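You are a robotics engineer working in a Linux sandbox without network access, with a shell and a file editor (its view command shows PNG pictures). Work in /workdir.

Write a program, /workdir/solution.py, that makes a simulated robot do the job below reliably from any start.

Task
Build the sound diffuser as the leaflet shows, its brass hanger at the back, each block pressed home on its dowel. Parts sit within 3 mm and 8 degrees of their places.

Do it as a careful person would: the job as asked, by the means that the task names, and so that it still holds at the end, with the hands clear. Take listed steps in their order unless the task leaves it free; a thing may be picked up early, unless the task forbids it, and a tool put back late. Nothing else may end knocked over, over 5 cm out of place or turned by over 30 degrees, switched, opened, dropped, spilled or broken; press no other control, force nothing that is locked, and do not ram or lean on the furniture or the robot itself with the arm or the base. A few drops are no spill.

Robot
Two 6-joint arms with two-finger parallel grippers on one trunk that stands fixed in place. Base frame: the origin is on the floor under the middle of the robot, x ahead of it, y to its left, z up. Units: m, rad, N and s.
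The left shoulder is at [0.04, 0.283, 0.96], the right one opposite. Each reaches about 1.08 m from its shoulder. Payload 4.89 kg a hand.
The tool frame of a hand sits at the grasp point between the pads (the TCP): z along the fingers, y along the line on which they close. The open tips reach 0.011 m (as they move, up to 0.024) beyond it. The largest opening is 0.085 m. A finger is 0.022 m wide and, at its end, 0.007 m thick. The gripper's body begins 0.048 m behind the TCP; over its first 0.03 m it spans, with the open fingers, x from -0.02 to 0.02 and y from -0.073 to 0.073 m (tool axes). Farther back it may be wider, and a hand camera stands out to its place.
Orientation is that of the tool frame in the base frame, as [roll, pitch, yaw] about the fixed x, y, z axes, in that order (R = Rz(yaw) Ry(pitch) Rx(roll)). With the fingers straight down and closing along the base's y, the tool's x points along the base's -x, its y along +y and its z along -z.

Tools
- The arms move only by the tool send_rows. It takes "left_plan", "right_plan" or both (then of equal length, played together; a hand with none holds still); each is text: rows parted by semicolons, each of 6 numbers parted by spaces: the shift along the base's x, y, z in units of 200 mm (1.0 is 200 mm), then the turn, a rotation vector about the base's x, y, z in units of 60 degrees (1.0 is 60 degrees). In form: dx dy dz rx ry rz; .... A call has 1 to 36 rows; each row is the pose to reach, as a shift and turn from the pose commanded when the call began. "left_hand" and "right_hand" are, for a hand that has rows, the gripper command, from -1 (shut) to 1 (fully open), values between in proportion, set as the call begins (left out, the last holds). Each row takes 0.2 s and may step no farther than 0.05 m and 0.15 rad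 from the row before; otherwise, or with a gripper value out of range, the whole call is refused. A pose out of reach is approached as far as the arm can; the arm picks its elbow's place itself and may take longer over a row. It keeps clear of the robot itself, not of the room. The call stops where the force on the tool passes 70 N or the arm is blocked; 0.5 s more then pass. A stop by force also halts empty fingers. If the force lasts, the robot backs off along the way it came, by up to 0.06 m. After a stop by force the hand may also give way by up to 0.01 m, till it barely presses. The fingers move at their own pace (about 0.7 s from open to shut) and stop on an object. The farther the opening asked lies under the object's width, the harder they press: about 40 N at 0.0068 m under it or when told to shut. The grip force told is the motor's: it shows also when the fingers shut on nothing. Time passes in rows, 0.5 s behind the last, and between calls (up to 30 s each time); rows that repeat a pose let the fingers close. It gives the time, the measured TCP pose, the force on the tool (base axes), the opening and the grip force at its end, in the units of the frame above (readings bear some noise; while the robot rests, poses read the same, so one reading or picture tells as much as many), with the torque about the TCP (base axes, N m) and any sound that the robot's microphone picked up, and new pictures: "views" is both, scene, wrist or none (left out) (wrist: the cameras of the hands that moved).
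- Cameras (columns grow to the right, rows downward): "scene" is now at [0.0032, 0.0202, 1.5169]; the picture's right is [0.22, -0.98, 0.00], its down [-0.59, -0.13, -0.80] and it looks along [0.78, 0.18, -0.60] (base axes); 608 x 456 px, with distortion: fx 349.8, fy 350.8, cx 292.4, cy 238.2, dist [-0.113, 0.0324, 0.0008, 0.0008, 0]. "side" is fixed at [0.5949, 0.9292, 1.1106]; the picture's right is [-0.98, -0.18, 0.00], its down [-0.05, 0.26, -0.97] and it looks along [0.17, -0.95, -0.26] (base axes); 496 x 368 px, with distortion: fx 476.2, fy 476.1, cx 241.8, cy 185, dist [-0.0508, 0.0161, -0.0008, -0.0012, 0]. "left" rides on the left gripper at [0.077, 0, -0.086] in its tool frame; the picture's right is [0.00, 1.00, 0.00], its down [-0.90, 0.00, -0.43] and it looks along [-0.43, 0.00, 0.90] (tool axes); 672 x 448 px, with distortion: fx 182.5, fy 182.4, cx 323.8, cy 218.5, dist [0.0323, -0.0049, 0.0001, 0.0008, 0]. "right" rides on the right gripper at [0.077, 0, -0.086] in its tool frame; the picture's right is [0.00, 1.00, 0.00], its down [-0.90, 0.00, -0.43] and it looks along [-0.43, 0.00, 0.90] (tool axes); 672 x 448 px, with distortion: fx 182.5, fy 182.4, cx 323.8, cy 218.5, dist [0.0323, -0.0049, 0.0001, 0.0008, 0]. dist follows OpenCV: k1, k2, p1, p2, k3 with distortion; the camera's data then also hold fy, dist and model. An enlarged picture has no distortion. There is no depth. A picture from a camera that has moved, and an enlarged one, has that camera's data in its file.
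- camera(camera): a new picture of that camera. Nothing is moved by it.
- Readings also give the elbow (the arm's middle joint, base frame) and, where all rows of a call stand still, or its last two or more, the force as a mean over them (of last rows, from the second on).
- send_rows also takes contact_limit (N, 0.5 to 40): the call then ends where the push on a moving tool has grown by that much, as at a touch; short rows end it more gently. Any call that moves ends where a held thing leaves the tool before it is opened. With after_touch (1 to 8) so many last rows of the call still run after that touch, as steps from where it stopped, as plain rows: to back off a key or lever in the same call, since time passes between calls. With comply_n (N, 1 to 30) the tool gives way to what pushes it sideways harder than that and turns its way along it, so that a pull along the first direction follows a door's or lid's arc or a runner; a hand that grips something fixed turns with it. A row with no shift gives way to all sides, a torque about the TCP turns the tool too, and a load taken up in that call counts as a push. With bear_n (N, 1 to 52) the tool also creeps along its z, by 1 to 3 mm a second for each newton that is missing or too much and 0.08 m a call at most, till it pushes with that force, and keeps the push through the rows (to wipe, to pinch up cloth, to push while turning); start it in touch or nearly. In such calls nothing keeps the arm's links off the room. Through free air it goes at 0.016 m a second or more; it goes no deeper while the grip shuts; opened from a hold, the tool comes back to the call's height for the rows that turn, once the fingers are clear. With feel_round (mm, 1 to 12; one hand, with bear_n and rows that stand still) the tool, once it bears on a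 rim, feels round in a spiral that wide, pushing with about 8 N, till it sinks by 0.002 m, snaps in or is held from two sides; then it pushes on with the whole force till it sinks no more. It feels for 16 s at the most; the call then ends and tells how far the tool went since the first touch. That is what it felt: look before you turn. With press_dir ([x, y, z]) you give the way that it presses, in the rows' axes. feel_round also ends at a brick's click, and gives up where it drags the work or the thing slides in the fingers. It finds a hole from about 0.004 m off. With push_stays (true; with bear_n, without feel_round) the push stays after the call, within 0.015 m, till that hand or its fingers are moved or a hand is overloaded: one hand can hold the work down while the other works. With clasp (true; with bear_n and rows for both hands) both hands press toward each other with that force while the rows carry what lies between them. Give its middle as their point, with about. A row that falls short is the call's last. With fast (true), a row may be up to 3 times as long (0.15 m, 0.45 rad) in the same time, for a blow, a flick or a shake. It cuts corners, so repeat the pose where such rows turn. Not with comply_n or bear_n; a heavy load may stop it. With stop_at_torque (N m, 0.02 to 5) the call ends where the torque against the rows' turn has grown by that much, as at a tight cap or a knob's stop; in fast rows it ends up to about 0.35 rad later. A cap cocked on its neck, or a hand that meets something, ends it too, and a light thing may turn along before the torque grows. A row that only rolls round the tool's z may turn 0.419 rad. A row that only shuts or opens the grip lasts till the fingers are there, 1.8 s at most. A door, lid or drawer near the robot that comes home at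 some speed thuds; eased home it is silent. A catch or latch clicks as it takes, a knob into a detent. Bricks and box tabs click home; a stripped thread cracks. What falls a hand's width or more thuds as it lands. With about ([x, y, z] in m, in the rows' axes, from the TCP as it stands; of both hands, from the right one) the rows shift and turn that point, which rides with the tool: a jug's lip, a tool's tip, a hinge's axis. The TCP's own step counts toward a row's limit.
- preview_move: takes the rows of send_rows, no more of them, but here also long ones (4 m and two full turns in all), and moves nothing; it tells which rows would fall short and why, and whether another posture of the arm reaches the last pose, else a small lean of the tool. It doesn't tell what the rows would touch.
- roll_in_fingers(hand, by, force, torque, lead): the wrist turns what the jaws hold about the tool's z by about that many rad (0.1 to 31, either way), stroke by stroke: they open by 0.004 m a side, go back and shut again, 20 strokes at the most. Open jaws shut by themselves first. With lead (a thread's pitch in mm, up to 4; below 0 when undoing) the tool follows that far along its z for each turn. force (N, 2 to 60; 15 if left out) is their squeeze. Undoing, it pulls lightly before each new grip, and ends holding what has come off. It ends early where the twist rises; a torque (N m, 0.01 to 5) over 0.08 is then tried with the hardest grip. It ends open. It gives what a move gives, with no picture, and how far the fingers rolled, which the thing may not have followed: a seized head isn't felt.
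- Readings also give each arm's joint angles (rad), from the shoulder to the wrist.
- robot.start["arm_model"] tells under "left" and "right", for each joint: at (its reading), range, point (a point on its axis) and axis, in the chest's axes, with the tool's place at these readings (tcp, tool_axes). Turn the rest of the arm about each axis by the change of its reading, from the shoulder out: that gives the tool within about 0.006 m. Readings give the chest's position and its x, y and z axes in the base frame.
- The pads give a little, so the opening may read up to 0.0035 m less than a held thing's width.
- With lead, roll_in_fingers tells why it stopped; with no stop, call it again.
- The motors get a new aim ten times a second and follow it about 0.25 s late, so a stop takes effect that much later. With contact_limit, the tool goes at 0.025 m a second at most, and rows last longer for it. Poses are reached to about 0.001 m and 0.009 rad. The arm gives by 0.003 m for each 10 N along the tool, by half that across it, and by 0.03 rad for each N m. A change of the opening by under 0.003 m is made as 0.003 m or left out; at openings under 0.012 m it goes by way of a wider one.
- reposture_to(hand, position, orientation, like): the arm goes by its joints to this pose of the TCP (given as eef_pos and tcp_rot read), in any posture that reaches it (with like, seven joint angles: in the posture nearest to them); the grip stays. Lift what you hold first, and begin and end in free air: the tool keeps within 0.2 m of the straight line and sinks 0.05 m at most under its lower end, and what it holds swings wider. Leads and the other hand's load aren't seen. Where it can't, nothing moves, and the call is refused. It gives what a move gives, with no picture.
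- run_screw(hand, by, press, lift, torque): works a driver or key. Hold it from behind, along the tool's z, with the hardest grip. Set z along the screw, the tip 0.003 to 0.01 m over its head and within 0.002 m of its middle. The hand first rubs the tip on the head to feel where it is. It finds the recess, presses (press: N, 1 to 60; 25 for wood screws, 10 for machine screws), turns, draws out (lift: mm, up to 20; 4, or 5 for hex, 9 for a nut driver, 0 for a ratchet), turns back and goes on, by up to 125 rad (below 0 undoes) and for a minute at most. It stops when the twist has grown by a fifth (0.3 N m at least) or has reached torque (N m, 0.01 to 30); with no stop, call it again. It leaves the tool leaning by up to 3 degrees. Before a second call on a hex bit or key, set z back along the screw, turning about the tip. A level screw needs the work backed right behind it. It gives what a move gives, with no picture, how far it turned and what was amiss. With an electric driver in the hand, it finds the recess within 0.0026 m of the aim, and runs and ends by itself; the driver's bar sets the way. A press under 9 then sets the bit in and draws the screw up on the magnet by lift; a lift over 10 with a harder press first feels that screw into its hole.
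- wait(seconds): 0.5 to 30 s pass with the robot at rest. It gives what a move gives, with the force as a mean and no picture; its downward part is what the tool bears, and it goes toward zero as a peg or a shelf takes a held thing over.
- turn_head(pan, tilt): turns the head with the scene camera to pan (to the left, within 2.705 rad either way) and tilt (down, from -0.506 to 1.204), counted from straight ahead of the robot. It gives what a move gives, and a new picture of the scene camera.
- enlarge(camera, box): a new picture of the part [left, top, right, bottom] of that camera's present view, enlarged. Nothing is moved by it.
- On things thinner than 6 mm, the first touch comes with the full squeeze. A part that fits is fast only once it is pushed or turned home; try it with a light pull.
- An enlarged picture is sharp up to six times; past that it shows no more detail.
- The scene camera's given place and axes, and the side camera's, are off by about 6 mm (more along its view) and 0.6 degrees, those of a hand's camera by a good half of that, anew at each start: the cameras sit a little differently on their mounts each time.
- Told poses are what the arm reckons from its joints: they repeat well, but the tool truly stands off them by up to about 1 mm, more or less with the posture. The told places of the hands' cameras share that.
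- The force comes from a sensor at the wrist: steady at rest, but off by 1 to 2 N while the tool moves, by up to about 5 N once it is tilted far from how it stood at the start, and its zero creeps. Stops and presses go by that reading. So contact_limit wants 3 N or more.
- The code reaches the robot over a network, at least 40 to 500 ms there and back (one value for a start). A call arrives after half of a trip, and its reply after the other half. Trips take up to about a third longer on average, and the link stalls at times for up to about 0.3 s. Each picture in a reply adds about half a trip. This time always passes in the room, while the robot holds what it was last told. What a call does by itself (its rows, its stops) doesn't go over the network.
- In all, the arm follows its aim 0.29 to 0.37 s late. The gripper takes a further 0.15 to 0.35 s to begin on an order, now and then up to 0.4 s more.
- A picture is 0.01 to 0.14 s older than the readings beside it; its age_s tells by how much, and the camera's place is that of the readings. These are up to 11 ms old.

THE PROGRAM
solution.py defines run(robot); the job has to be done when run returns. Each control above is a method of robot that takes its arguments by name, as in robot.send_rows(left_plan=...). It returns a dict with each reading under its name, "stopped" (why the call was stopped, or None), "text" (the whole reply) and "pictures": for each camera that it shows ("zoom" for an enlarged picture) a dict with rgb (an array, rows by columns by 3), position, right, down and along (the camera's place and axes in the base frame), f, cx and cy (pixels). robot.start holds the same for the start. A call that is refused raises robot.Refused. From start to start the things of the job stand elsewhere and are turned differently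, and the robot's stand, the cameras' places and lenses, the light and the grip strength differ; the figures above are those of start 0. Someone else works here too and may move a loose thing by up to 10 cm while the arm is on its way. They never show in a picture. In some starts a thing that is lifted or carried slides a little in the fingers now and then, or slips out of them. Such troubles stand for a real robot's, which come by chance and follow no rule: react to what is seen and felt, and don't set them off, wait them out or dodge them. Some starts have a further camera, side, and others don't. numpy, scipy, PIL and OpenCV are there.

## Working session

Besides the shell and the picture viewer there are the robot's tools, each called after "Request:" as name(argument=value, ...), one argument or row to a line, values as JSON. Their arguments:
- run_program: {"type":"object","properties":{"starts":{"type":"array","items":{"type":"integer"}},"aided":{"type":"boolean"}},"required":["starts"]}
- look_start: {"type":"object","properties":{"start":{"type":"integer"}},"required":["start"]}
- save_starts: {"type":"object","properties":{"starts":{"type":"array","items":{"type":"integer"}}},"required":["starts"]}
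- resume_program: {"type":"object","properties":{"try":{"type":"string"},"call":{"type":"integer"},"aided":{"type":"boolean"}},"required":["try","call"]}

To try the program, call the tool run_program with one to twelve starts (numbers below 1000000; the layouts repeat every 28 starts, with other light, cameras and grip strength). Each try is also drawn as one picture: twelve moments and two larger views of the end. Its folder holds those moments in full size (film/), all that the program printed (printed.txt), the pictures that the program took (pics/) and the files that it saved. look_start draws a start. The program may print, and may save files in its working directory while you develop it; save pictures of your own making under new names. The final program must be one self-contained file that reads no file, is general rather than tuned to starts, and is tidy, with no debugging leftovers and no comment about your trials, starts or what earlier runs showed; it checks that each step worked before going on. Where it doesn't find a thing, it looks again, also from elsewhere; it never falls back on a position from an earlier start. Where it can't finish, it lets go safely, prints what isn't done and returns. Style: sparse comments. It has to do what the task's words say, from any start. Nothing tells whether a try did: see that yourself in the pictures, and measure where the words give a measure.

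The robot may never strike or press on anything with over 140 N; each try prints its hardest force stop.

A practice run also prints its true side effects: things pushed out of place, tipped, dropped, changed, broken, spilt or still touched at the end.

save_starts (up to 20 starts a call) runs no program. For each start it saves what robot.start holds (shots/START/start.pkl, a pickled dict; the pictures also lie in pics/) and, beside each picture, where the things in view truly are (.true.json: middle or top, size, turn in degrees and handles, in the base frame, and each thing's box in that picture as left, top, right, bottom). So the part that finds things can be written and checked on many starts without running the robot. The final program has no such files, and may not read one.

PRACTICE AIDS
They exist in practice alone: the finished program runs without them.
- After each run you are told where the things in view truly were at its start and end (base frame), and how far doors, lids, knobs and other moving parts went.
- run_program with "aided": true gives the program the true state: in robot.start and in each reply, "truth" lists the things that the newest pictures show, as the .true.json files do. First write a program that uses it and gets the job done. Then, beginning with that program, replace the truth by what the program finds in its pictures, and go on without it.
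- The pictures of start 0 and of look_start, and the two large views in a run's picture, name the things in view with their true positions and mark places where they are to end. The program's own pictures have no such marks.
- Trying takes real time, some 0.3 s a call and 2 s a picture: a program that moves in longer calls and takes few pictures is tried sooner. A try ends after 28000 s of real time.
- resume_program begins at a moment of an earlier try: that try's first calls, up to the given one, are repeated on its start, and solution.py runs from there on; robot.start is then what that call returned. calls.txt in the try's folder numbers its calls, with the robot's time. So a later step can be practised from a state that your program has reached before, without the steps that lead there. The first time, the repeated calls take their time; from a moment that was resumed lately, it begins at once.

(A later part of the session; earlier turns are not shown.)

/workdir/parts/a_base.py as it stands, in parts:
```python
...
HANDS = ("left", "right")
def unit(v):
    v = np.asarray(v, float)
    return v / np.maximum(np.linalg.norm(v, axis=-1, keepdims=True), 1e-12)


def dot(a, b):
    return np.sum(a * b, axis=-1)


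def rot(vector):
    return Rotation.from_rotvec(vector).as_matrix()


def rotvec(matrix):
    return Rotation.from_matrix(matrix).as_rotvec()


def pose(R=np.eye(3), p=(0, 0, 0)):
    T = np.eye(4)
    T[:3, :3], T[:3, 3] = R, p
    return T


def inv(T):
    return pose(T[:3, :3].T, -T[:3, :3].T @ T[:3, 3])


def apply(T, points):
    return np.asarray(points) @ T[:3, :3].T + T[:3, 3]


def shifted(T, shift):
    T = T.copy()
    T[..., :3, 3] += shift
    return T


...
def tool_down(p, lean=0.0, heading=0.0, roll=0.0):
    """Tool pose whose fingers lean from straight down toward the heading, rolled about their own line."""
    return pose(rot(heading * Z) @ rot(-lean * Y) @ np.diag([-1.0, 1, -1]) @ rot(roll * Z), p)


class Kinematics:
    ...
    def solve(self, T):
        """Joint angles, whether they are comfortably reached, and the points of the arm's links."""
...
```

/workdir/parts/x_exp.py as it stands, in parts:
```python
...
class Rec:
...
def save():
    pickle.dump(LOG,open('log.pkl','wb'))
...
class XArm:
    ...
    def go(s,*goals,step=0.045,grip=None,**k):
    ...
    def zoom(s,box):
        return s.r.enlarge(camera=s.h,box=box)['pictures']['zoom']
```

View /workdir/pics/m1.png

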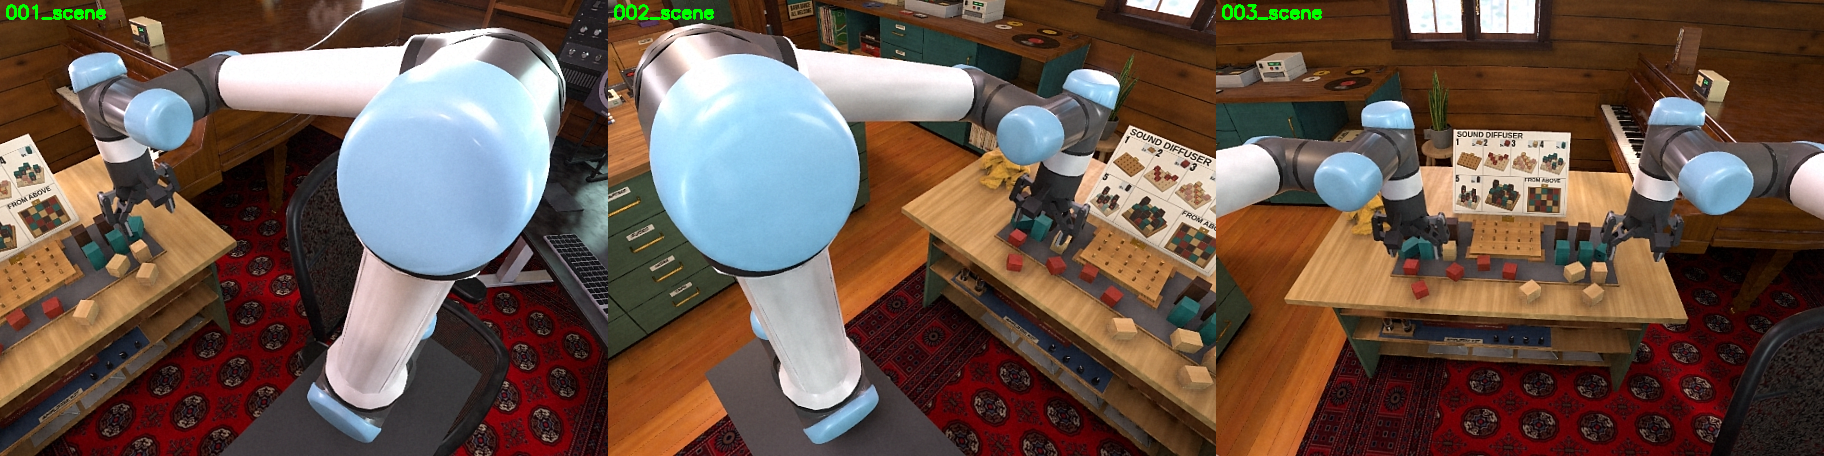

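View /workdir/pics/m2.png

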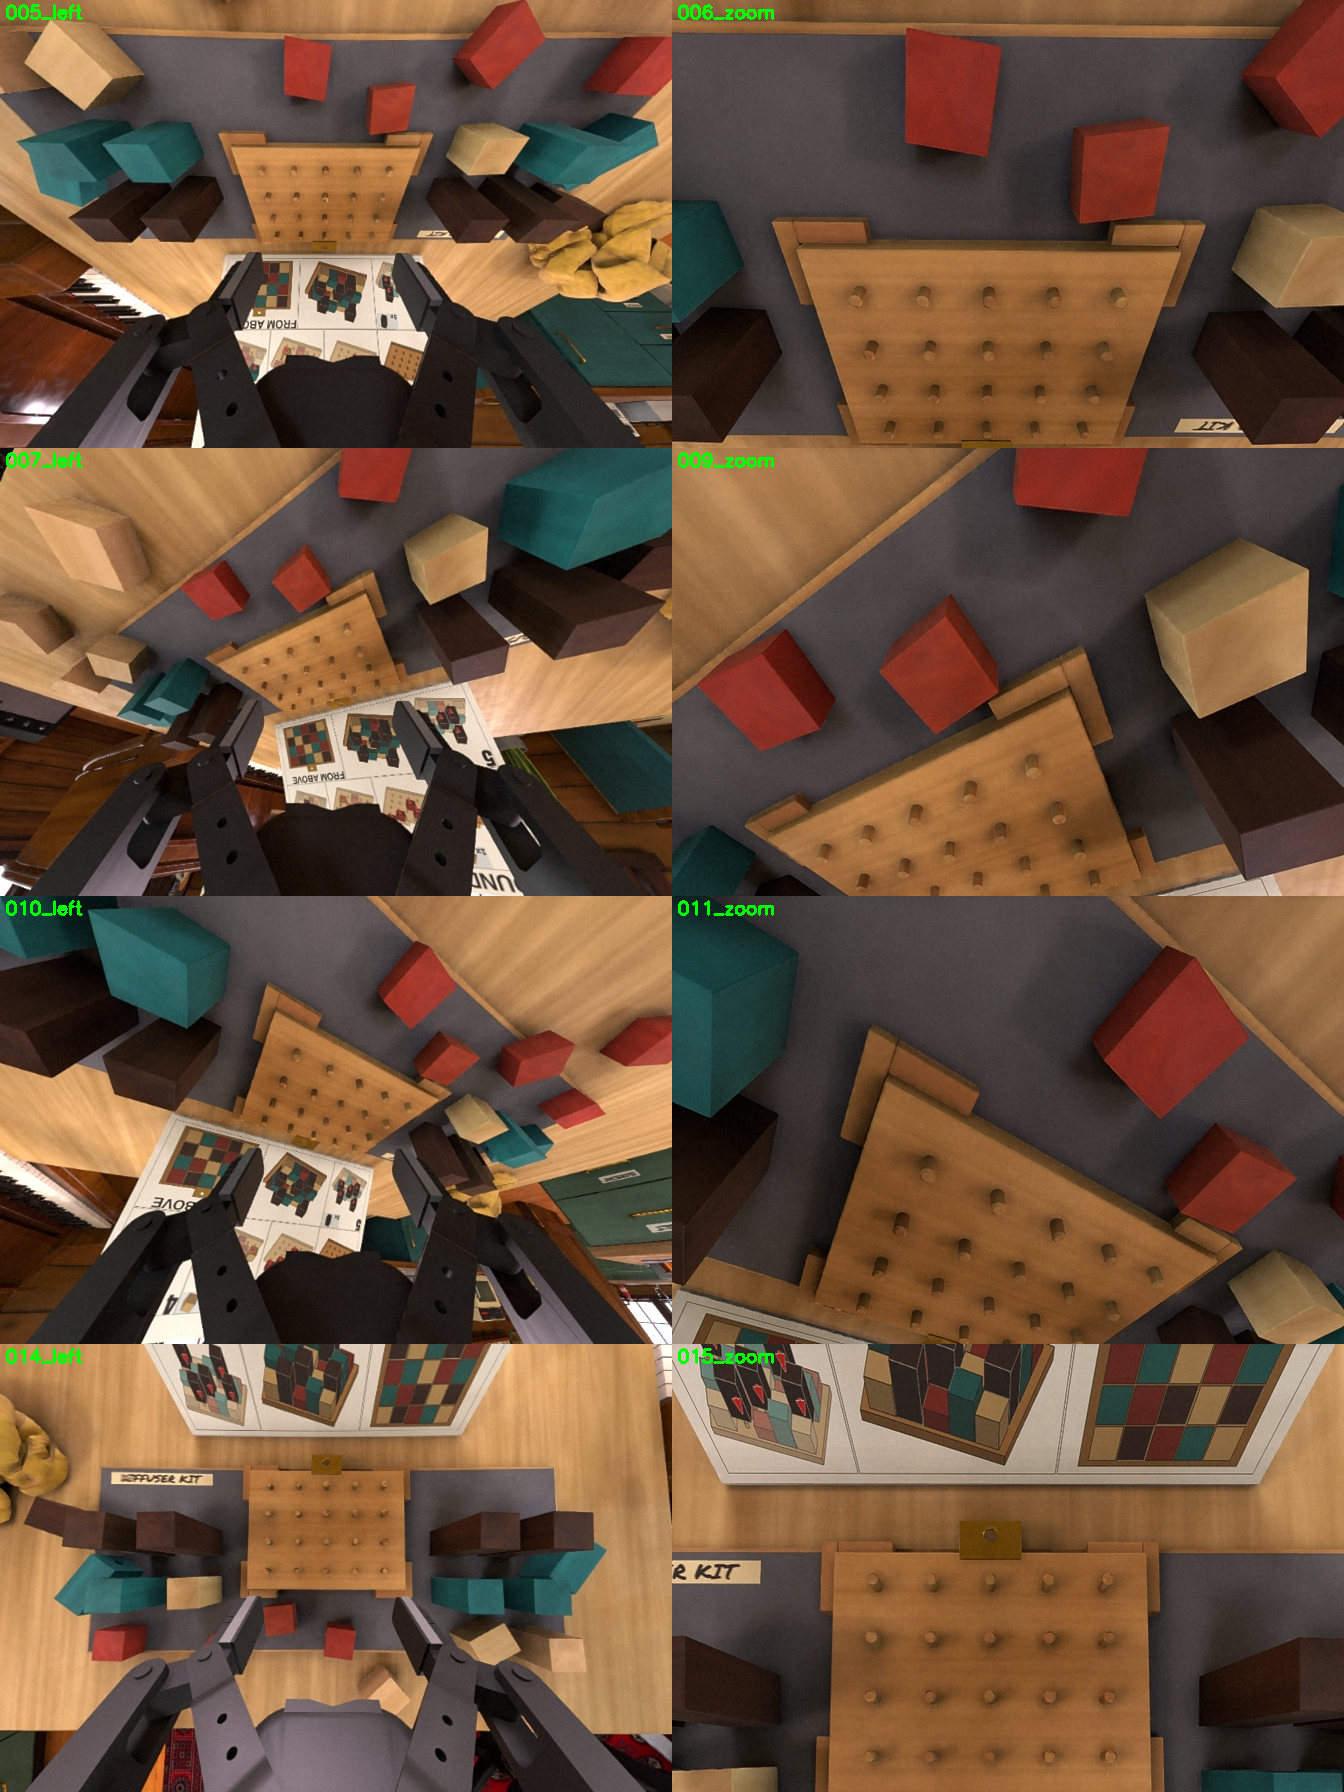

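View /workdir/pics/m3.png

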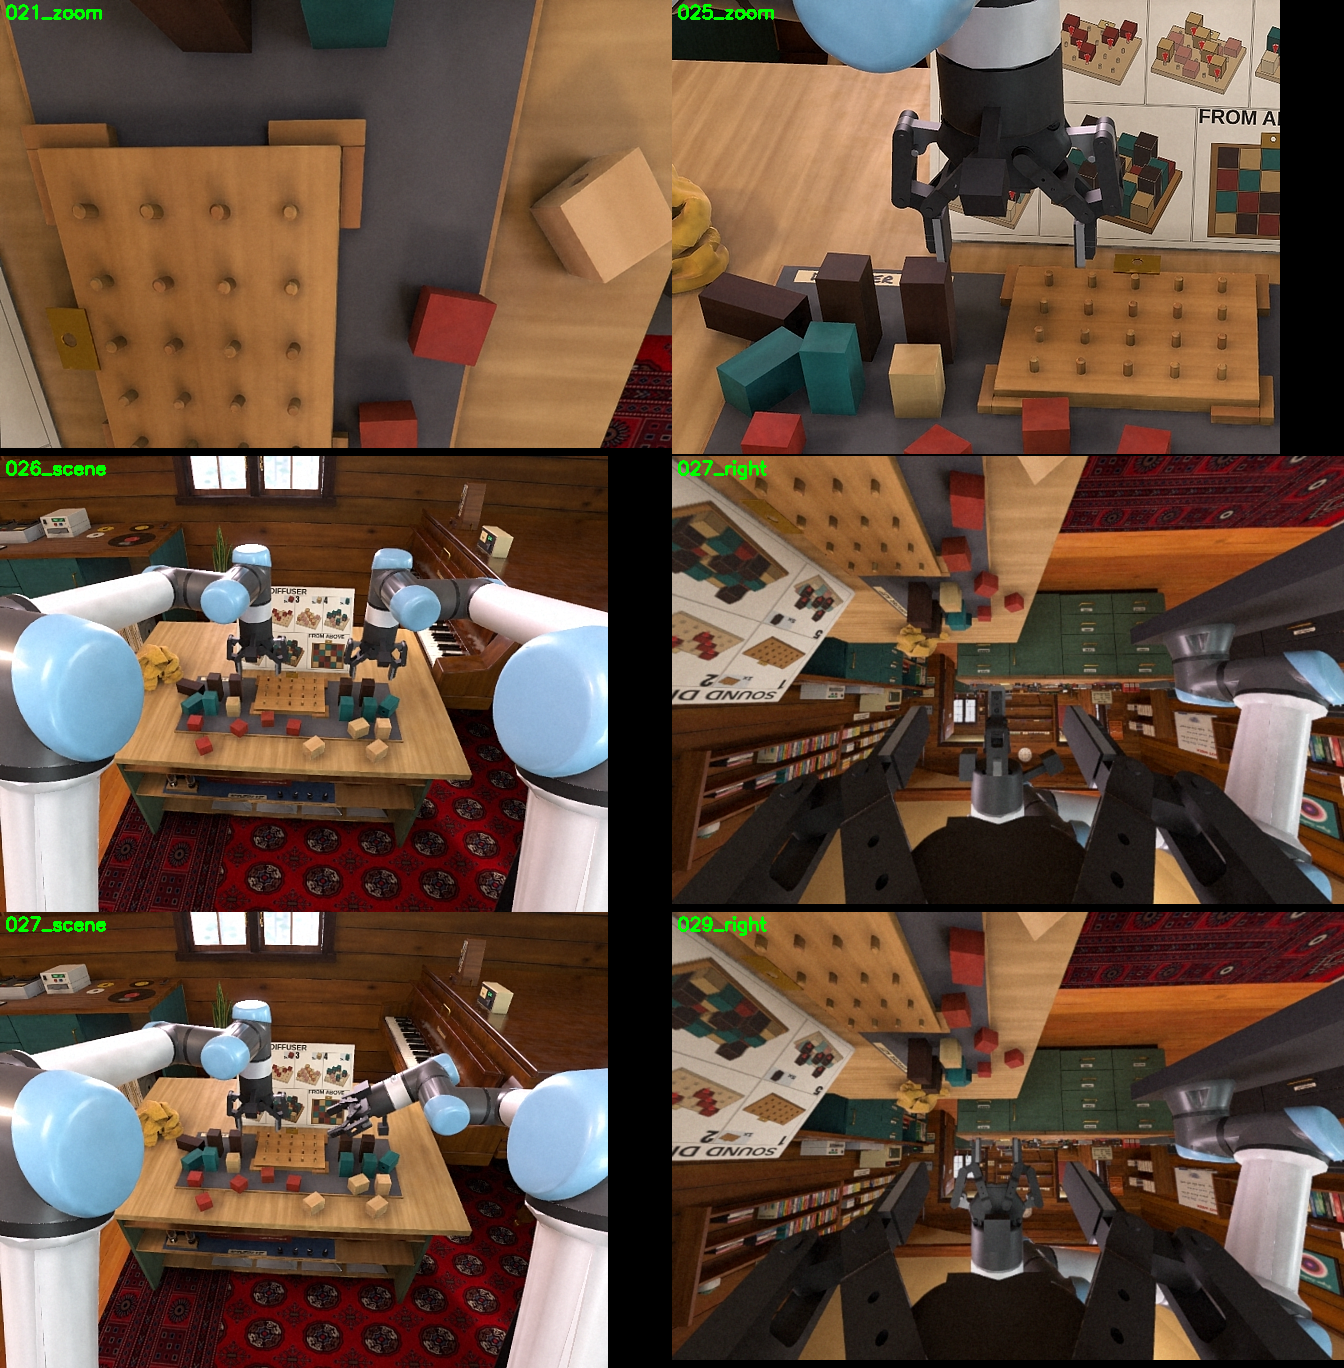

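```bash
cd /workdir; cat > exp/ut.py <<'E'
import sys,pickle; sys.path.insert(0,'/workdir/parts')
from a_base import *
np.set_printoptions(precision=4,suppress=True,linewidth=170)
def cam(p): return pose(Rotation.from_matrix(np.array([p['right'],p['down'],p['along']]).T).as_matrix(),p['position'])
def proj(p,P):
    q=apply(inv(cam(p)),P);x=q[...,0]/q[...,2];y=q[...,1]/q[...,2]
    if 'dist' in p:
        k1,k2,p1,p2,k3=p['dist'];r=x*x+y*y;g=1+k1*r+k2*r*r
        x,y=x*g+2*p1*x*y+p2*(r+2*x*x),y*g+p1*(r+2*y*y)+2*p2*x*y
    return np.stack([p['cx']+p['f']*x,p['cy']+p.get('fy',p['f'])*y],-1)
def ray(p,uv):
    return cam(p)[:3,:3]@unit([(uv[0]-p['cx'])/p['f'],(uv[1]-p['cy'])/p['f'],1])
def tri(obs):
    A=np.zeros((3,3));b=np.zeros(3)
    for p,uv in obs:
        d=ray(p,uv);M=np.eye(3)-np.outer(d,d);A+=M;b+=M@p['position']
    return np.linalg.solve(A,b)
def rect(p,x0,x1,y0,y1,z,res):
    xs=np.arange(x1,x0,-res);ys=np.arange(y1,y0,-res)
    P=np.stack([*np.meshgrid(xs,ys,indexing='ij'),np.full((len(xs),len(ys)),z)],-1)
    uv=proj(p,P).astype(np.float32)
    return cv2.remap(p['rgb'],uv[...,0],uv[...,1],cv2.INTER_CUBIC)[...,::-1].copy()
def tcp(r,h):
    return pose(Rotation.from_euler('xyz',r[h+'_tcp_rot']).as_matrix(),r[h+'_eef_pos'])
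E
cat > exp/t.py <<'E'
from ut import *
L=pickle.load(open('/workdir/runs/004_start0/log.pkl','rb'))
last=None
pics=[]
for i,(n,k,r) in enumerate(L):
    if 'left_eef_pos' in r: last=r
    for c,p in r['pictures'].items():
        h=k.get('camera',c)
        if h in HANDS:
            C=inv(tcp(last,h))@cam(p)
            print(i,n,c,list(r.keys())[:4],p['f'],p['cx'],p['cy'],C[:3,3],rotvec(C[:3,:3]))
        pics.append((i,c,p))
Z_=[p for i,c,p in pics if c=='zoom']
print(len(Z_))
ims=[rect(p,0.76,0.96,-0.09,0.19,0.772,0.0004) for p in Z_]
cv2.imwrite('/workdir/pics/m1.png',np.vstack([np.hstack(ims[:2]),np.hstack(ims[3:5])]))
E
cd exp; python3 t.py
```

```text
0 start right ['stopped', 'text', 'clock', 'left_eef_pos'] 182.5 323.8 218.5 [ 0.0762  0.0008 -0.0857] [-0.3477 -0.3475  1.5436]
0 start left ['stopped', 'text', 'clock', 'left_eef_pos'] 182.5 323.8 218.5 [ 0.077  -0.0012 -0.0867] [-0.3479 -0.3479  1.5428]
5 send_rows left ['stopped', 'text', 'clock', 'left_eef_pos'] 182.5 323.8 218.5 [ 0.0764 -0.001  -0.0866] [-0.3481 -0.3473  1.5433]
6 enlarge zoom ['stopped', 'text', '2.05 times; it has an f, cx and cy of its own', 'pictures'] 373.8 313.1 395.3 [ 0.0766 -0.0008 -0.0867] [-0.3492 -0.35    1.5421]
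7 send_rows left ['stopped', 'text', 'clock', 'left_eef_pos'] 182.5 323.8 218.5 [ 0.0762 -0.0011 -0.0865] [-0.3489 -0.3469  1.5424]
8 enlarge zoom ['stopped', 'text', '2.05 times; it has an f, cx and cy of its own', 'pictures'] 373.8 313.1 395.3 [ 0.076  -0.0011 -0.0866] [-0.348  -0.3463  1.5421]
9 send_rows left ['stopped', 'text', 'clock', 'left_eef_pos'] 182.5 323.8 218.5 [ 0.0772 -0.0012 -0.0869] [-0.3501 -0.347   1.5432]
10 enlarge zoom ['stopped', 'text', '2.05 times; it has an f, cx and cy of its own', 'pictures'] 373.8 313.1 395.3 [ 0.077  -0.0011 -0.087 ] [-0.3501 -0.3462  1.543 ]
12 send_rows left ['stopped', 'text', 'clock', 'left_eef_pos'] 182.5 323.8 218.5 [ 0.0773  0.0012 -0.0865] [-0.349  -0.3503  1.5425]
13 enlarge zoom ['stopped', 'text', '2.05 times; it has an f, cx and cy of its own', 'pictures'] 373.8 313.1 395.3 [ 0.0773  0.0013 -0.0865] [-0.3494 -0.3504  1.5425]
16 send_rows left ['stopped', 'text', 'clock', 'left_eef_pos'] 182.5 323.8 218.5 [ 0.078  -0.0004 -0.0865] [-0.3505 -0.3483  1.5423]
17 enlarge zoom ['stopped', 'text', '2.05 times; it has an f, cx and cy of its own', 'pictures'] 373.8 313.1 395.3 [ 0.0782 -0.0004 -0.0864] [-0.3513 -0.3491  1.5419]
22 send_rows right ['stopped', 'text', 'clock', 'left_eef_pos'] 182.5 323.8 218.5 [ 0.0768 -0.0005 -0.0855] [-0.3496 -0.3485  1.5437]
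24 camera right ['stopped', 'text', 'taken', 'pictures'] 182.5 323.8 218.5 [ 0.0768 -0.0004 -0.0855] [-0.3492 -0.3491  1.5437]
6
```

View /workdir/pics/m1.png

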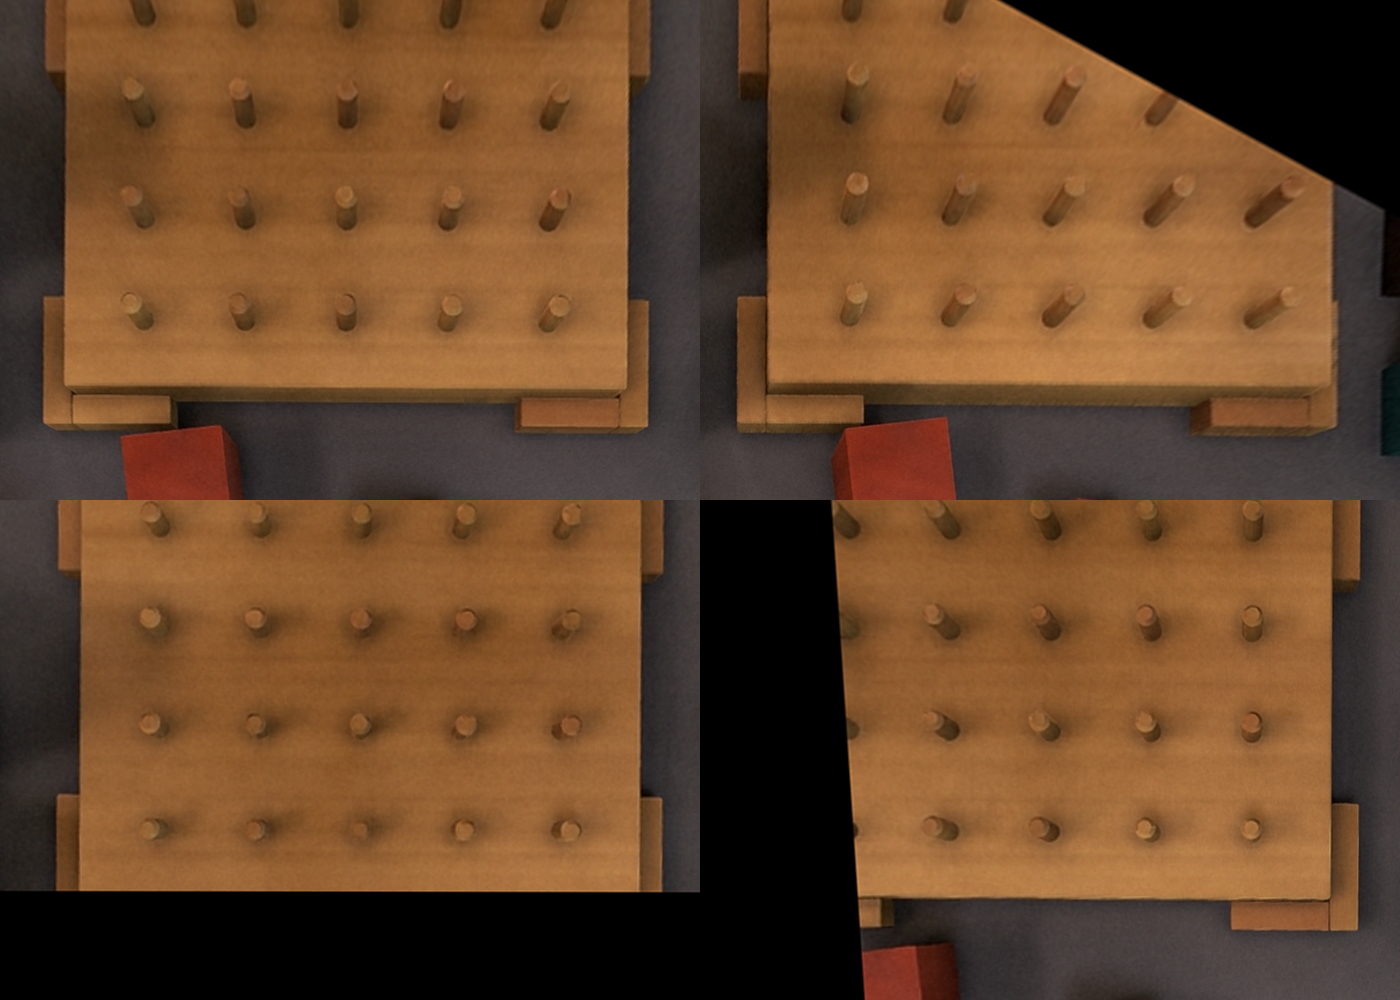

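```bash
cd /workdir; cat > parts/b_view.py <<'E'


CORNERS = np.array(list(itertools.product((-1, 1), repeat=3)), float)


class View:
    """An undistorted picture with its camera's pose."""

    def __init__(self, picture, mount=np.eye(4), hidden=()):
        self.image = np.asarray(picture["rgb"], np.float32)
        axes = np.array([picture["right"], picture["down"], picture["along"]]).T
        self.told = pose(Rotation.from_matrix(axes).as_matrix(), picture["position"])
        self.T = self.told @ mount
        self.f = picture["f"]
        self.centre = np.array([picture["cx"], picture["cy"]])
        self.hidden = list(hidden)

    @property
    def eye(self):
        return self.T[:3, 3]

    def project(self, points):
        q = (points - self.eye) @ self.T[:3, :3]
        return self.centre + self.f * q[..., :2] / np.maximum(q[..., 2:], 1e-3)

    def inside(self, uv, margin=2):
        h, w = self.image.shape[:2]
        return np.all((uv > margin) & (uv < [w - 1 - margin, h - 1 - margin]), axis=-1)

    def sample(self, uv, image=None):
        image = self.image if image is None else image
        flat = np.clip(uv, -9, 9999).reshape(-1, 2).astype(np.float32)
        grid = np.vstack([flat, np.zeros((1024 - len(flat) % 1024, 2), np.float32)]).reshape(-1, 1024, 2)
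        out = cv2.remap(image, grid, None, cv2.INTER_LINEAR, borderMode=cv2.BORDER_REPLICATE)
        return out.reshape(-1, *image.shape[2:])[:len(flat)].reshape(*uv.shape[:-1], *image.shape[2:])

    def sees(self, points, boxes=()):
        """Which points lie in the picture with no box (pose, half size) in front of them."""
        seen = self.inside(self.project(points))
        for T, half in [*boxes, *self.hidden]:
            start, ray = (self.eye - T[:3, 3]) @ T[:3, :3], (points - self.eye) @ T[:3, :3] + 1e-12
            a, b = (-half - start) / ray, (half - start) / ray
            near, far = np.minimum(a, b).max(-1), np.maximum(a, b).min(-1)
            seen &= ~((near < far) & (far > 0) & (near < 0.995))
        return seen

    def profiles(self, segments, offsets):
        """Colour steps across each segment at the given pixel offsets, and the segments' normals."""
        a, b = self.project(segments[:, 0]), self.project(segments[:, 1])
        normal = unit(b - a) @ [[0, 1], [-1, 0]]
        along = a[:, None] + np.linspace(0.08, 0.92, 7)[:, None] * (b - a)[:, None]
        points = along[:, :, None] + offsets[:, None, :, None] * normal[:, None, None]
        colour = self.sample(points).mean(1)
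        step = np.linalg.norm(colour[:, 2:] - colour[:, :-2], axis=-1)
        return step, colour[:, 1:-1].mean(-1), (a + b) / 2, normal

    def find_edges(self, segments, reach):
        """For each segment the likeliest picture edge within reach (m): point, normal and contrast."""
        scale = self.f / ((segments.mean(1) - self.eye) @ self.T[:3, 2])
        grid = np.arange(-9, 10)
        spacing = np.maximum(reach * scale / 7, 0.6)
        step, light, middle, normal = self.profiles(segments, spacing[:, None] * grid)
        peak = (step[:, 1:-1] >= step[:, :-2]) & (step[:, 1:-1] >= step[:, 2:])
        contrast = step[:, 1:-1] / (light[:, 1:-1] + 30)
        k = np.argmax(peak * np.sqrt(contrast) * np.exp(-0.5 * (grid[2:-2] / 5.0) ** 2), axis=1)
        rows = np.arange(len(k))
        lo, top, hi = step[rows, k], step[rows, k + 1], step[rows, k + 2]
        offset = (grid[2:-2][k] + np.clip(0.5 * (hi - lo) / (2 * top - lo - hi + 1e-6), -0.5, 0.5)) * spacing
        return middle + offset[:, None] * normal, normal, contrast[rows, k] * peak[rows, k], scale


def box_segments(half, length=0.01):
    """Short pieces of a box's edges, with the normals of the two faces that meet at each."""
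    segments, normals = [], []
    for axis in range(3):
        u, v = np.eye(3)[[(axis + 1) % 3, (axis + 2) % 3]]
        cuts = np.linspace(-half[axis] + 0.001, half[axis] - 0.001, max(2, round(2 * half[axis] / length)) + 1)
        for su, sv in itertools.product((-1, 1), repeat=2):
            points = (su * u + sv * v) * half + cuts[:, None] * np.eye(3)[axis]
            segments.append(np.stack([points[:-1], points[1:]], 1))
            normals.append(np.tile([su * u, sv * v], (len(cuts) - 1, 1, 1)))
    return np.concatenate(segments), np.concatenate(normals)


def facing(segments, normals, eye):
    """How squarely each of a segment's two faces is turned to the eye."""
    return dot(normals, unit(eye - segments.mean(1))[:, None])


def fit_edges(sights, place, start, prior, reaches):
    """Finds the parameters that lay model segments on picture edges.

    sights(x) lists (view, model segments) that are visible, place(x, view, points) gives their pixels,
    and prior holds each parameter's spread. Returns the parameters, their covariance and the share of
    the segments that lie on an edge.
    """
    x, covariance, share = np.array(start, float), np.diag(np.square(prior)), 0.0
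    for reach in reaches:
        found = []
        for view, local, world in sights(x):
            if len(local):
                found.append((view, local.mean(1), *view.find_edges(world, reach)))
        if not found:
            break

        def misses(x):
            return np.concatenate([dot(place(x, v, p) - at, n) / s for v, p, at, n, _, s in found])

        contrast, scale = (np.concatenate([f[i] for f in found]) for i in (4, 5))
        noise = np.hypot(0.25 / scale, 0.00008)
        trust = np.clip(contrast / 0.08, 0, 1) ** 2 / noise ** 2
        width = np.maximum(0.3 * reach, 2 * noise)
        miss = misses(x)
        J = np.stack([(misses(x + 1e-5 * e) - miss) / 1e-5 for e in np.eye(len(x))], 1)
        for _ in range(4):
            weight = trust / (1 + (miss / width) ** 2) ** 2
            covariance = np.linalg.inv(J.T @ (J * weight[:, None]) + np.diag(np.power(prior, -2.0)))
            step = -covariance @ (J.T @ (weight * miss) + (x - start) / np.square(prior))
            x, miss = x + step, miss + J @ step
        share = np.mean(np.clip(contrast / 0.05, 0, 1) * (np.abs(miss) < np.maximum(3 * noise, 0.0005)))
    return x, covariance, share
E
cat > exp/t.py <<'E'
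from ut import *
exec(open('/workdir/parts/b_view.py').read())
L=pickle.load(open('/workdir/runs/004_start0/log.pkl','rb'))
V=[];V2=[]
MOUNT=pose(rot([-0.3487,-0.3487,1.5427]),[0.077,0,-0.086])
for i,(n,k,r) in enumerate(L):
    if 'left_eef_pos' in r: last=r
    if n=='enlarge' and k['camera']=='left':
        V.append(View(r['pictures']['zoom']));v=View(r['pictures']['zoom']);v.told=pose(v.told[:3,:3],(tcp(last,'left')@MOUNT)[:3,3]);V2.append(v)
# params: x y z yaw | hx hy pitch h r | mount6 ; local segments are coded as (a,b,c, i,j, hz, rx,ry) linear coefs
def world(x,c):
    p=np.stack([c[...,0]*x[4]+c[...,2]*x[6]+c[...,5]*x[8], c[...,1]*x[5]+c[...,3]*x[6]+c[...,6]*x[8], c[...,4]*x[7]],-1)
    return apply(pose(rot(x[3]*Z),x[:3]),p)
def sights(x):
    out=[]
    for v in VV:
        v.T=v.told@pose(rot(x[12:15]),x[9:12])
        S=[]
        for s in (-1,1):
            for t in np.arange(-.9,.9,.1):
                S.append([[s,t,0,0,0,0,0],[s,t+.1,0,0,0,0,0]]);S.append([[t,s,0,0,0,0,0],[t+.1,s,0,0,0,0,0]])
        for i in np.arange(4)-1.5:
            for j in np.arange(5)-2:
                d=unit((v.eye-world(x,np.array([0,0,i,j,0,0,0])))[:2]);a0=np.arctan2(d[1],d[0])
                for s in (-1,1): S.append([[0,0,i,j,h,-s*d[1],s*d[0]] for h in (.1,.9)])
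                for a in a0+np.arange(8)*np.pi/4:
                    c,s=np.cos(a),np.sin(a)
                    S.append([[0,0,i,j,1,c-e*s,s+e*c] for e in (-.25,.25)])
                for a in a0+np.arange(-1,2)*np.pi/4:
                    c,s=np.cos(a),np.sin(a)
                    S.append([[0,0,i,j,0,c-e*s,s+e*c] for e in (-.25,.25)])
        S=np.array(S,float);W=world(x,S);ok=v.sees(W.mean(1))
        out.append((v,S[ok],W[ok]))
    return out
def place(x,v,p):
    v.T=v.told@pose(rot(x[12:15]),x[9:12]);return v.project(world(x,p))
for VV in (V,V2):
    x=np.r_[0.891,0.05,0.772,0,0.091,0.112,0.0417,0.013,0.004,np.zeros(6)]
    x,C,sh=fit_edges(sights,place,x,np.r_[.01,.01,.01,.02,.005,.005,.001,.003,.001,[.004]*3,[.008]*3],[.005,.004,.003,.002,.002,.0015,.001,.001,.0007])
    print(x*1e3,np.sqrt(np.diag(C))*1e3,sh,sep='\n')
    ims=[]
    for v,S,W in sights(x):
        im=cv2.resize(v.image[...,::-1].astype(np.uint8),None,fx=2,fy=2,interpolation=cv2.INTER_CUBIC)
        for a,b in (v.project(W)*2+.5)*16: cv2.line(im,tuple(a.astype(int)),tuple(b.astype(int)),(0,255,0),1,cv2.LINE_AA,4)
        ims.append(im)
    if VV is V: cv2.imwrite('/workdir/pics/m1.png',np.vstack([np.hstack([ims[0][400:,200:1100],ims[2][400:,300:1200]]),np.hstack([ims[3][400:,200:1100],ims[4][200:696,:900]])]))
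E
cd exp; python3 t.py
```

```text
[889.906   48.6636 772.442   -0.4605  92.0567 111.5521  39.9876  12.5548   3.9361  -2.9681  -1.521    0.8111   0.34     1.6781  -5.349 ]
[0.0235 0.0121 0.0576 0.3362 0.0541 0.0407 0.0138 0.0299 0.0084 0.0796 0.0865 0.0951 0.3089 0.299  0.2581]
0.8062581
[889.7552  49.7618 771.8615  -3.993   86.5141 112.0875  40.1563  12.6198   3.9273  -2.9117  -1.3617  -0.4003  -0.1362   1.602   -2.0897]
[0.0247 0.0123 0.0585 0.3277 0.0387 0.04   0.0136 0.0301 0.0087 0.0806 0.0871 0.0937 0.3049 0.3016 0.2496]
0.82445896
```

View /workdir/pics/m1.png

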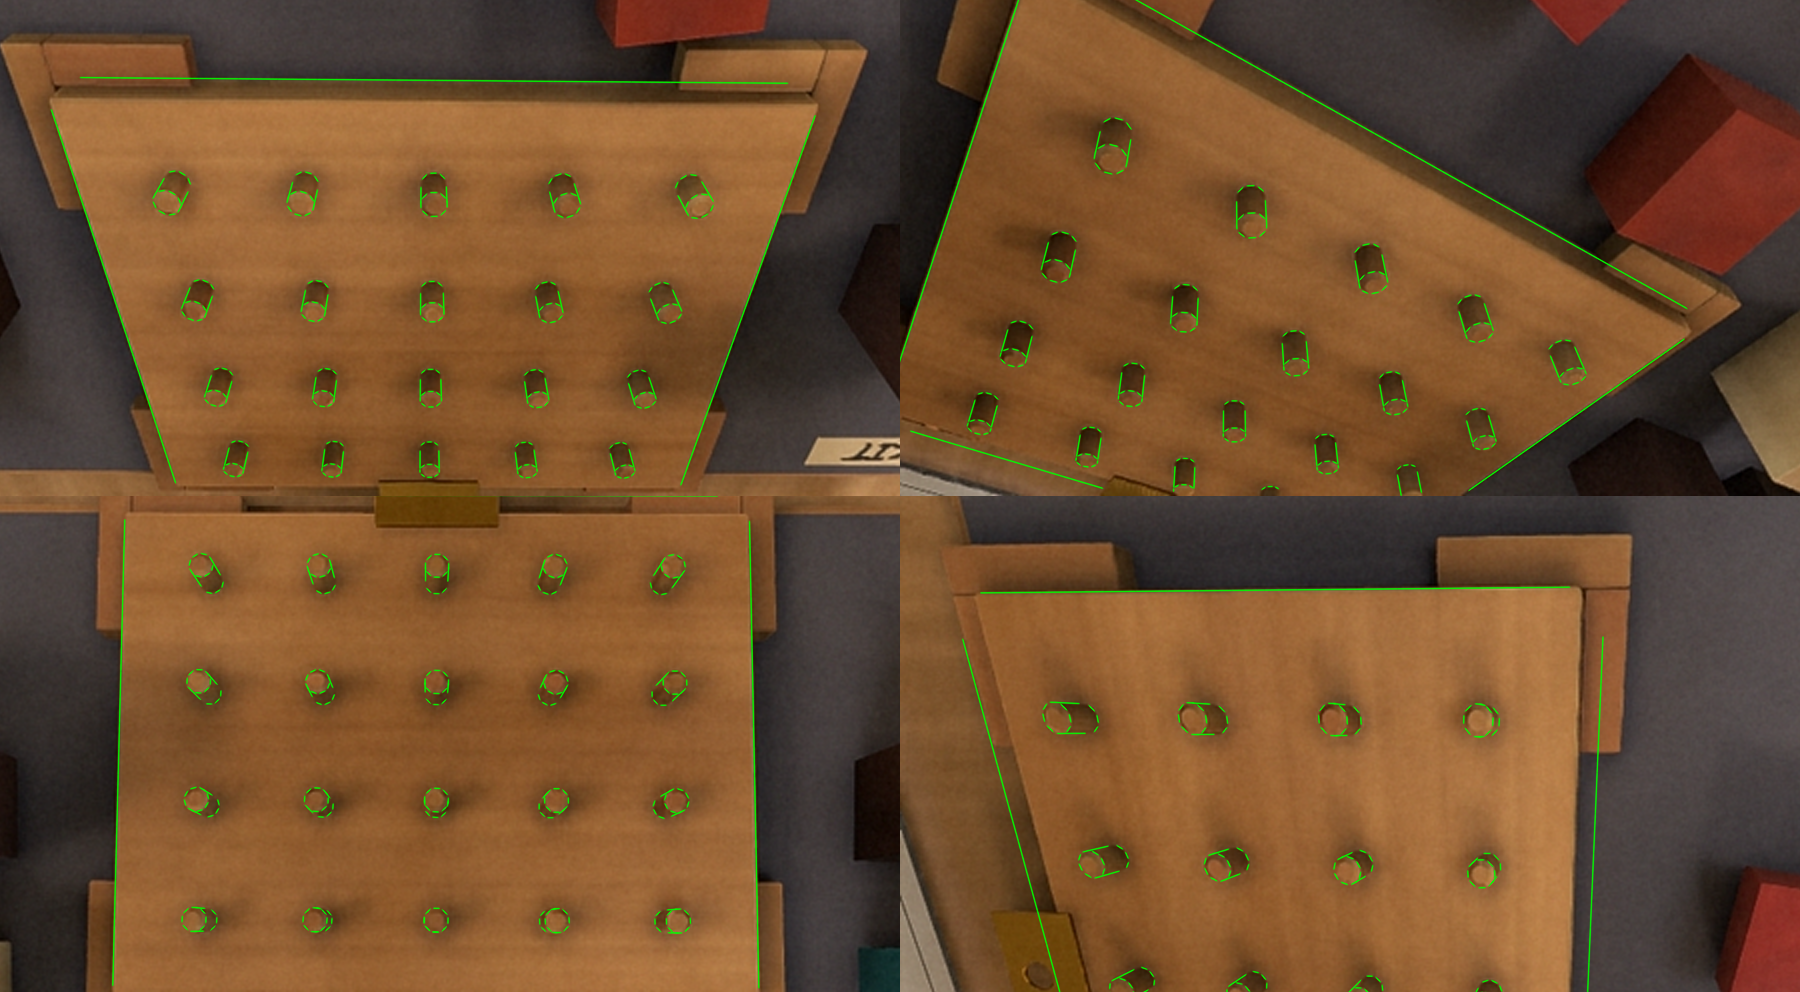

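```bash
cd /workdir; cat > exp/e2.py <<'E'
def tip(w): return 0.011+np.sqrt(0.0575**2-(0.037-(0.0854-w)/2)**2)-0.044
def run(robot):
    robot=Rec(robot)
    L,R=XArm(robot,'left'),XArm(robot,'right')
    R.go(tool_down([0.65,-0.35,1.12]))
    robot.turn_head(pan=0.15,tilt=0.6)
    L.go(tool_down([0.58,0.1,1.05],-0.5,0,0),grip=0.05)
    robot.enlarge(camera='scene',box=[200,120,420,300])
    L.go(tool_down([0.58,0.1,1.05],-0.5,0,np.pi/2))
    robot.enlarge(camera='scene',box=[200,120,420,300])
    lean=np.radians(40)
    B=pose(rot(np.radians(-8)*Z),[0.734,0.032,0.769])
    G=tool_down([0.004,0,0.015-0.017],lean,0,np.pi)
    G=shifted(G,-tip(0.038)*G[:3,2])
    L.go(tool_down([0.70,0.05,0.95],0.5,0,np.pi/2),shifted(B@G,0.08*Z),grip=0.056)
    L.zoom([0,0,672,448])
    L.go(B@G,step=0.02)
    L.zoom([200,100,450,330])
    L.go(L.aim,grip=0)
    L.zoom([200,100,450,330])
    L.go(shifted(L.aim,0.07*Z),step=0.02)
    P=pose(np.eye(3),[0.83,0.05,0.772+0.015])@G
    L.go(shifted(P,0.04*Z))
    L.zoom([150,50,500,330])
    print(robot.wait(seconds=0.5)['text'])
    L.go(shifted(P,0.016*Z),step=0.01)
    for h in np.arange(0.014,-0.014,-0.002):
        print('h',round(h,4),end=' ')
        r=L.go(shifted(P,h*Z))
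        if r['left_force'][2]>50 or r['stopped']:break
    print(r['text'])
    L.zoom([150,50,500,330])
    robot.enlarge(camera='side',box=[150,170,290,280])
    L.go(shifted(P,0.001*Z))
    L.go(L.aim,grip=0.05)
    L.go(shifted(P,0.06*Z))
    L.zoom([150,50,500,330])
    robot.enlarge(camera='side',box=[150,170,290,280])
    save()
E
cat parts/a_base.py parts/x_exp.py exp/e2.py > solution.py
```

```text
(no output)
```

Request:
run_program(
  starts=[0],
  aided=true,
)

```text
start 0: the program ran to its end; ended at 44 s after 39 calls; force stops 0; side effects: none; picture: runs/005_start0/film.png
truly, at the start (base frame, m): diffuser block middle [0.662, -0.028, 0.764], turned 132.0 degrees; diffuser block middle [0.871, -0.125, 0.799], turned -92.0 degrees; diffuser block middle [0.734, 0.032, 0.769], turned 82.0 degrees; diffuser block middle [0.802, -0.125, 0.789], turned -90.0 degrees; diffuser block middle [0.737, -0.16, 0.773], turned 93.0 degrees; diffuser block middle [0.841, -0.266, 0.773], turned -48.0 degrees; diffuser block middle [0.733, 0.33, 0.769], turned -92.0 degrees; diffuser block middle [0.871, 0.225, 0.799], turned -88.0 degrees; diffuser block middle [0.802, 0.225, 0.779], turned -87.0 degrees; diffuser block middle [0.871, 0.295, 0.799], turned -93.0 degrees; diffuser block middle [0.721, 0.194, 0.769], turned 147.0 degrees; diffuser block middle [0.802, -0.195, 0.789], turned -92.0 degrees; diffuser block middle [0.659, -0.205, 0.764], turned 129.0 degrees; diffuser block middle [0.653, 0.285, 0.76], turned 34.0 degrees; diffuser block middle [0.802, 0.295, 0.789], turned -91.0 degrees; diffuser block middle [0.871, -0.195, 0.799], turned -93.0 degrees
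truly, at the end (base frame, m): diffuser block middle [0.662, -0.028, 0.764], turned 132.0 degrees; diffuser block middle [0.871, -0.125, 0.799], turned -92.0 degrees; diffuser block middle [0.83, 0.05, 0.788], turned 90.0 degrees; diffuser block middle [0.802, -0.125, 0.789], turned -90.0 degrees; diffuser block middle [0.737, -0.16, 0.773], turned 93.0 degrees; diffuser block middle [0.841, -0.266, 0.773], turned -47.0 degrees; diffuser block middle [0.733, 0.33, 0.769], turned -92.0 degrees; diffuser block middle [0.871, 0.225, 0.799], turned -88.0 degrees; diffuser block middle [0.802, 0.225, 0.779], turned -87.0 degrees; diffuser block middle [0.871, 0.295, 0.799], turned -93.0 degrees; diffuser block middle [0.721, 0.194, 0.769], turned 147.0 degrees; diffuser block middle [0.802, -0.195, 0.789], turned -92.0 degrees; diffuser block middle [0.659, -0.205, 0.764], turned 129.0 degrees; diffuser block middle [0.653, 0.285, 0.76], turned 34.0 degrees; diffuser block middle [0.802, 0.295, 0.789], turned -91.0 degrees; diffuser block middle [0.871, -0.195, 0.799], turned -93.0 degrees
8044] err mm [-0.3 -0.2 -0.2] mrad [ 1.2 -3.9  1. ] F [-0.6, 0.8, 0.7] M [-0.07, -0.01, -0.1] open 0.0381 39.2 None {}
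h 0.0 left t 33.0 pos [0.819  0.0498 0.8037] err mm [-0.3 -0.2  1.1] mrad [ 1.2 -5.9 -1. ] F [-0.6, 0.7, 3.1] M [-0.05, 0.01, -0.09] open 0.0381 39.5 None {}
h -0.002 left t 34.0 pos [0.819  0.0498 0.8036] err mm [-0.3 -0.2  3. ] mrad [ 1.2 -3.9  1. ] F [-0.8, 1.3, 6.7] M [-0.06, -0.08, -0.11] open 0.0381 40.0 None {}
h -0.004 left t 35.0 pos [0.819  0.0497 0.8035] err mm [-0.3 -0.3  4.9] mrad [-0.3 -5.9  1.7] F [-1.3, 1.2, 10.1] M [-0.01, -0.05, -0.08] open 0.0381 39.7 None {}
h -0.006 left t 36.0 pos [0.8189 0.0496 0.8035] err mm [-0.4 -0.4  6.9] mrad [-0.4 -6.9  1.6] F [-2.3, 1.8, 13.6] M [-0.04, -0.07, -0.11] open 0.0381 39.7 None {}
h -0.008 left t 37.1 pos [0.8189 0.0494 0.8034] err mm [-0.4 -0.6  8.8] mrad [  0.5 -10.9   1.4] F [-2.5, 2.0, 16.6] M [-0.02, -0.06, -0.11] open 0.0381 39.5 None {}
h -0.01 left t 38.1 pos [0.8188 0.0495 0.8032] err mm [-0.5 -0.5 10.6] mrad [ -2.7 -13.9   1.7] F [-2.3, 0.4, 19.6] M [-0.06, -0.13, -0.1] open 0.0381 39.5 None {}
h -0.012 left t 39.1 pos [0.8188 0.0494 0.8033] err mm [-0.5 -0.6 12.7] mrad [ -1.2 -15.9   2. ] F [-3.4, 2.5, 21.2] M [-0.02, -0.18, -0.08] open 0.0381 39.3 None {}
clock: 39.1
left_eef_pos: [0.8188, 0.0494, 0.8033]
left_tcp_rot: [3.14, -0.714, 0.003]
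left_force: [-3.4, 2.5, 21.2]
left_moment: [-0.02, -0.18, -0.08]
left_opening: 0.0381
left_grip_force: 39.3
left_joint angles: [0.361, 0.949, 0.0, 1.433, 3.061, 1.805, -2.861]
left_elbow: [0.381, 0.2909, 1.207]
right_eef_pos: [0.6493, -0.3501, 1.1202]
right_tcp_rot: [3.14, 0.0, -3.14]
right_force: [0.0, -0.3, -0.1]
right_moment: [0.03, 0.0, 0.0]
right_opening: 0.0852
right_grip_force: 0.0
right_joint angles: [-0.11, 0.206, 0.0, 1.401, 1.607, 1.569, -0.11]
right_elbow: [0.1471, -0.423, 1.3758]
left joints allow a turn about the tool's z of: [0.175, -5.934]
chest position: [-0.0006, -0.0, 0.9599]
chest axes: [[1.0, 0.0, 0.0006], [0.0, 1.0, 0.0], [-0.0006, 0.0, 1.0]]
head pan, tilt: [0.148, 0.599]
left t 40.5 pos [0.8187 0.0499 0.8038] err mm [-0.6 -0.1  0.2] mrad [0.3 2.1 0.3] F [-0.9, 0.6, 1.6] M [-0.05, -0.09, -0.08] open 0.0381 40.1 None {}
left t 41.9 pos [0.8188 0.0499 0.8038] err mm [-0.5 -0.1  0.2] mrad [0.3 2.1 0.3] F [-0.5, 0.4, 0.6] M [-0.03, -0.03, -0.05] open 0.0501 0.1 None {}
left t 43.1 pos [0.8189 0.05   0.8628] err mm [-0.4  0.   0.2] mrad [0.3 2.1 0.3] F [-0.5, 0.2, 0.3] M [-0.01, -0.06, -0.05] open 0.0501 0.0 None {}
```

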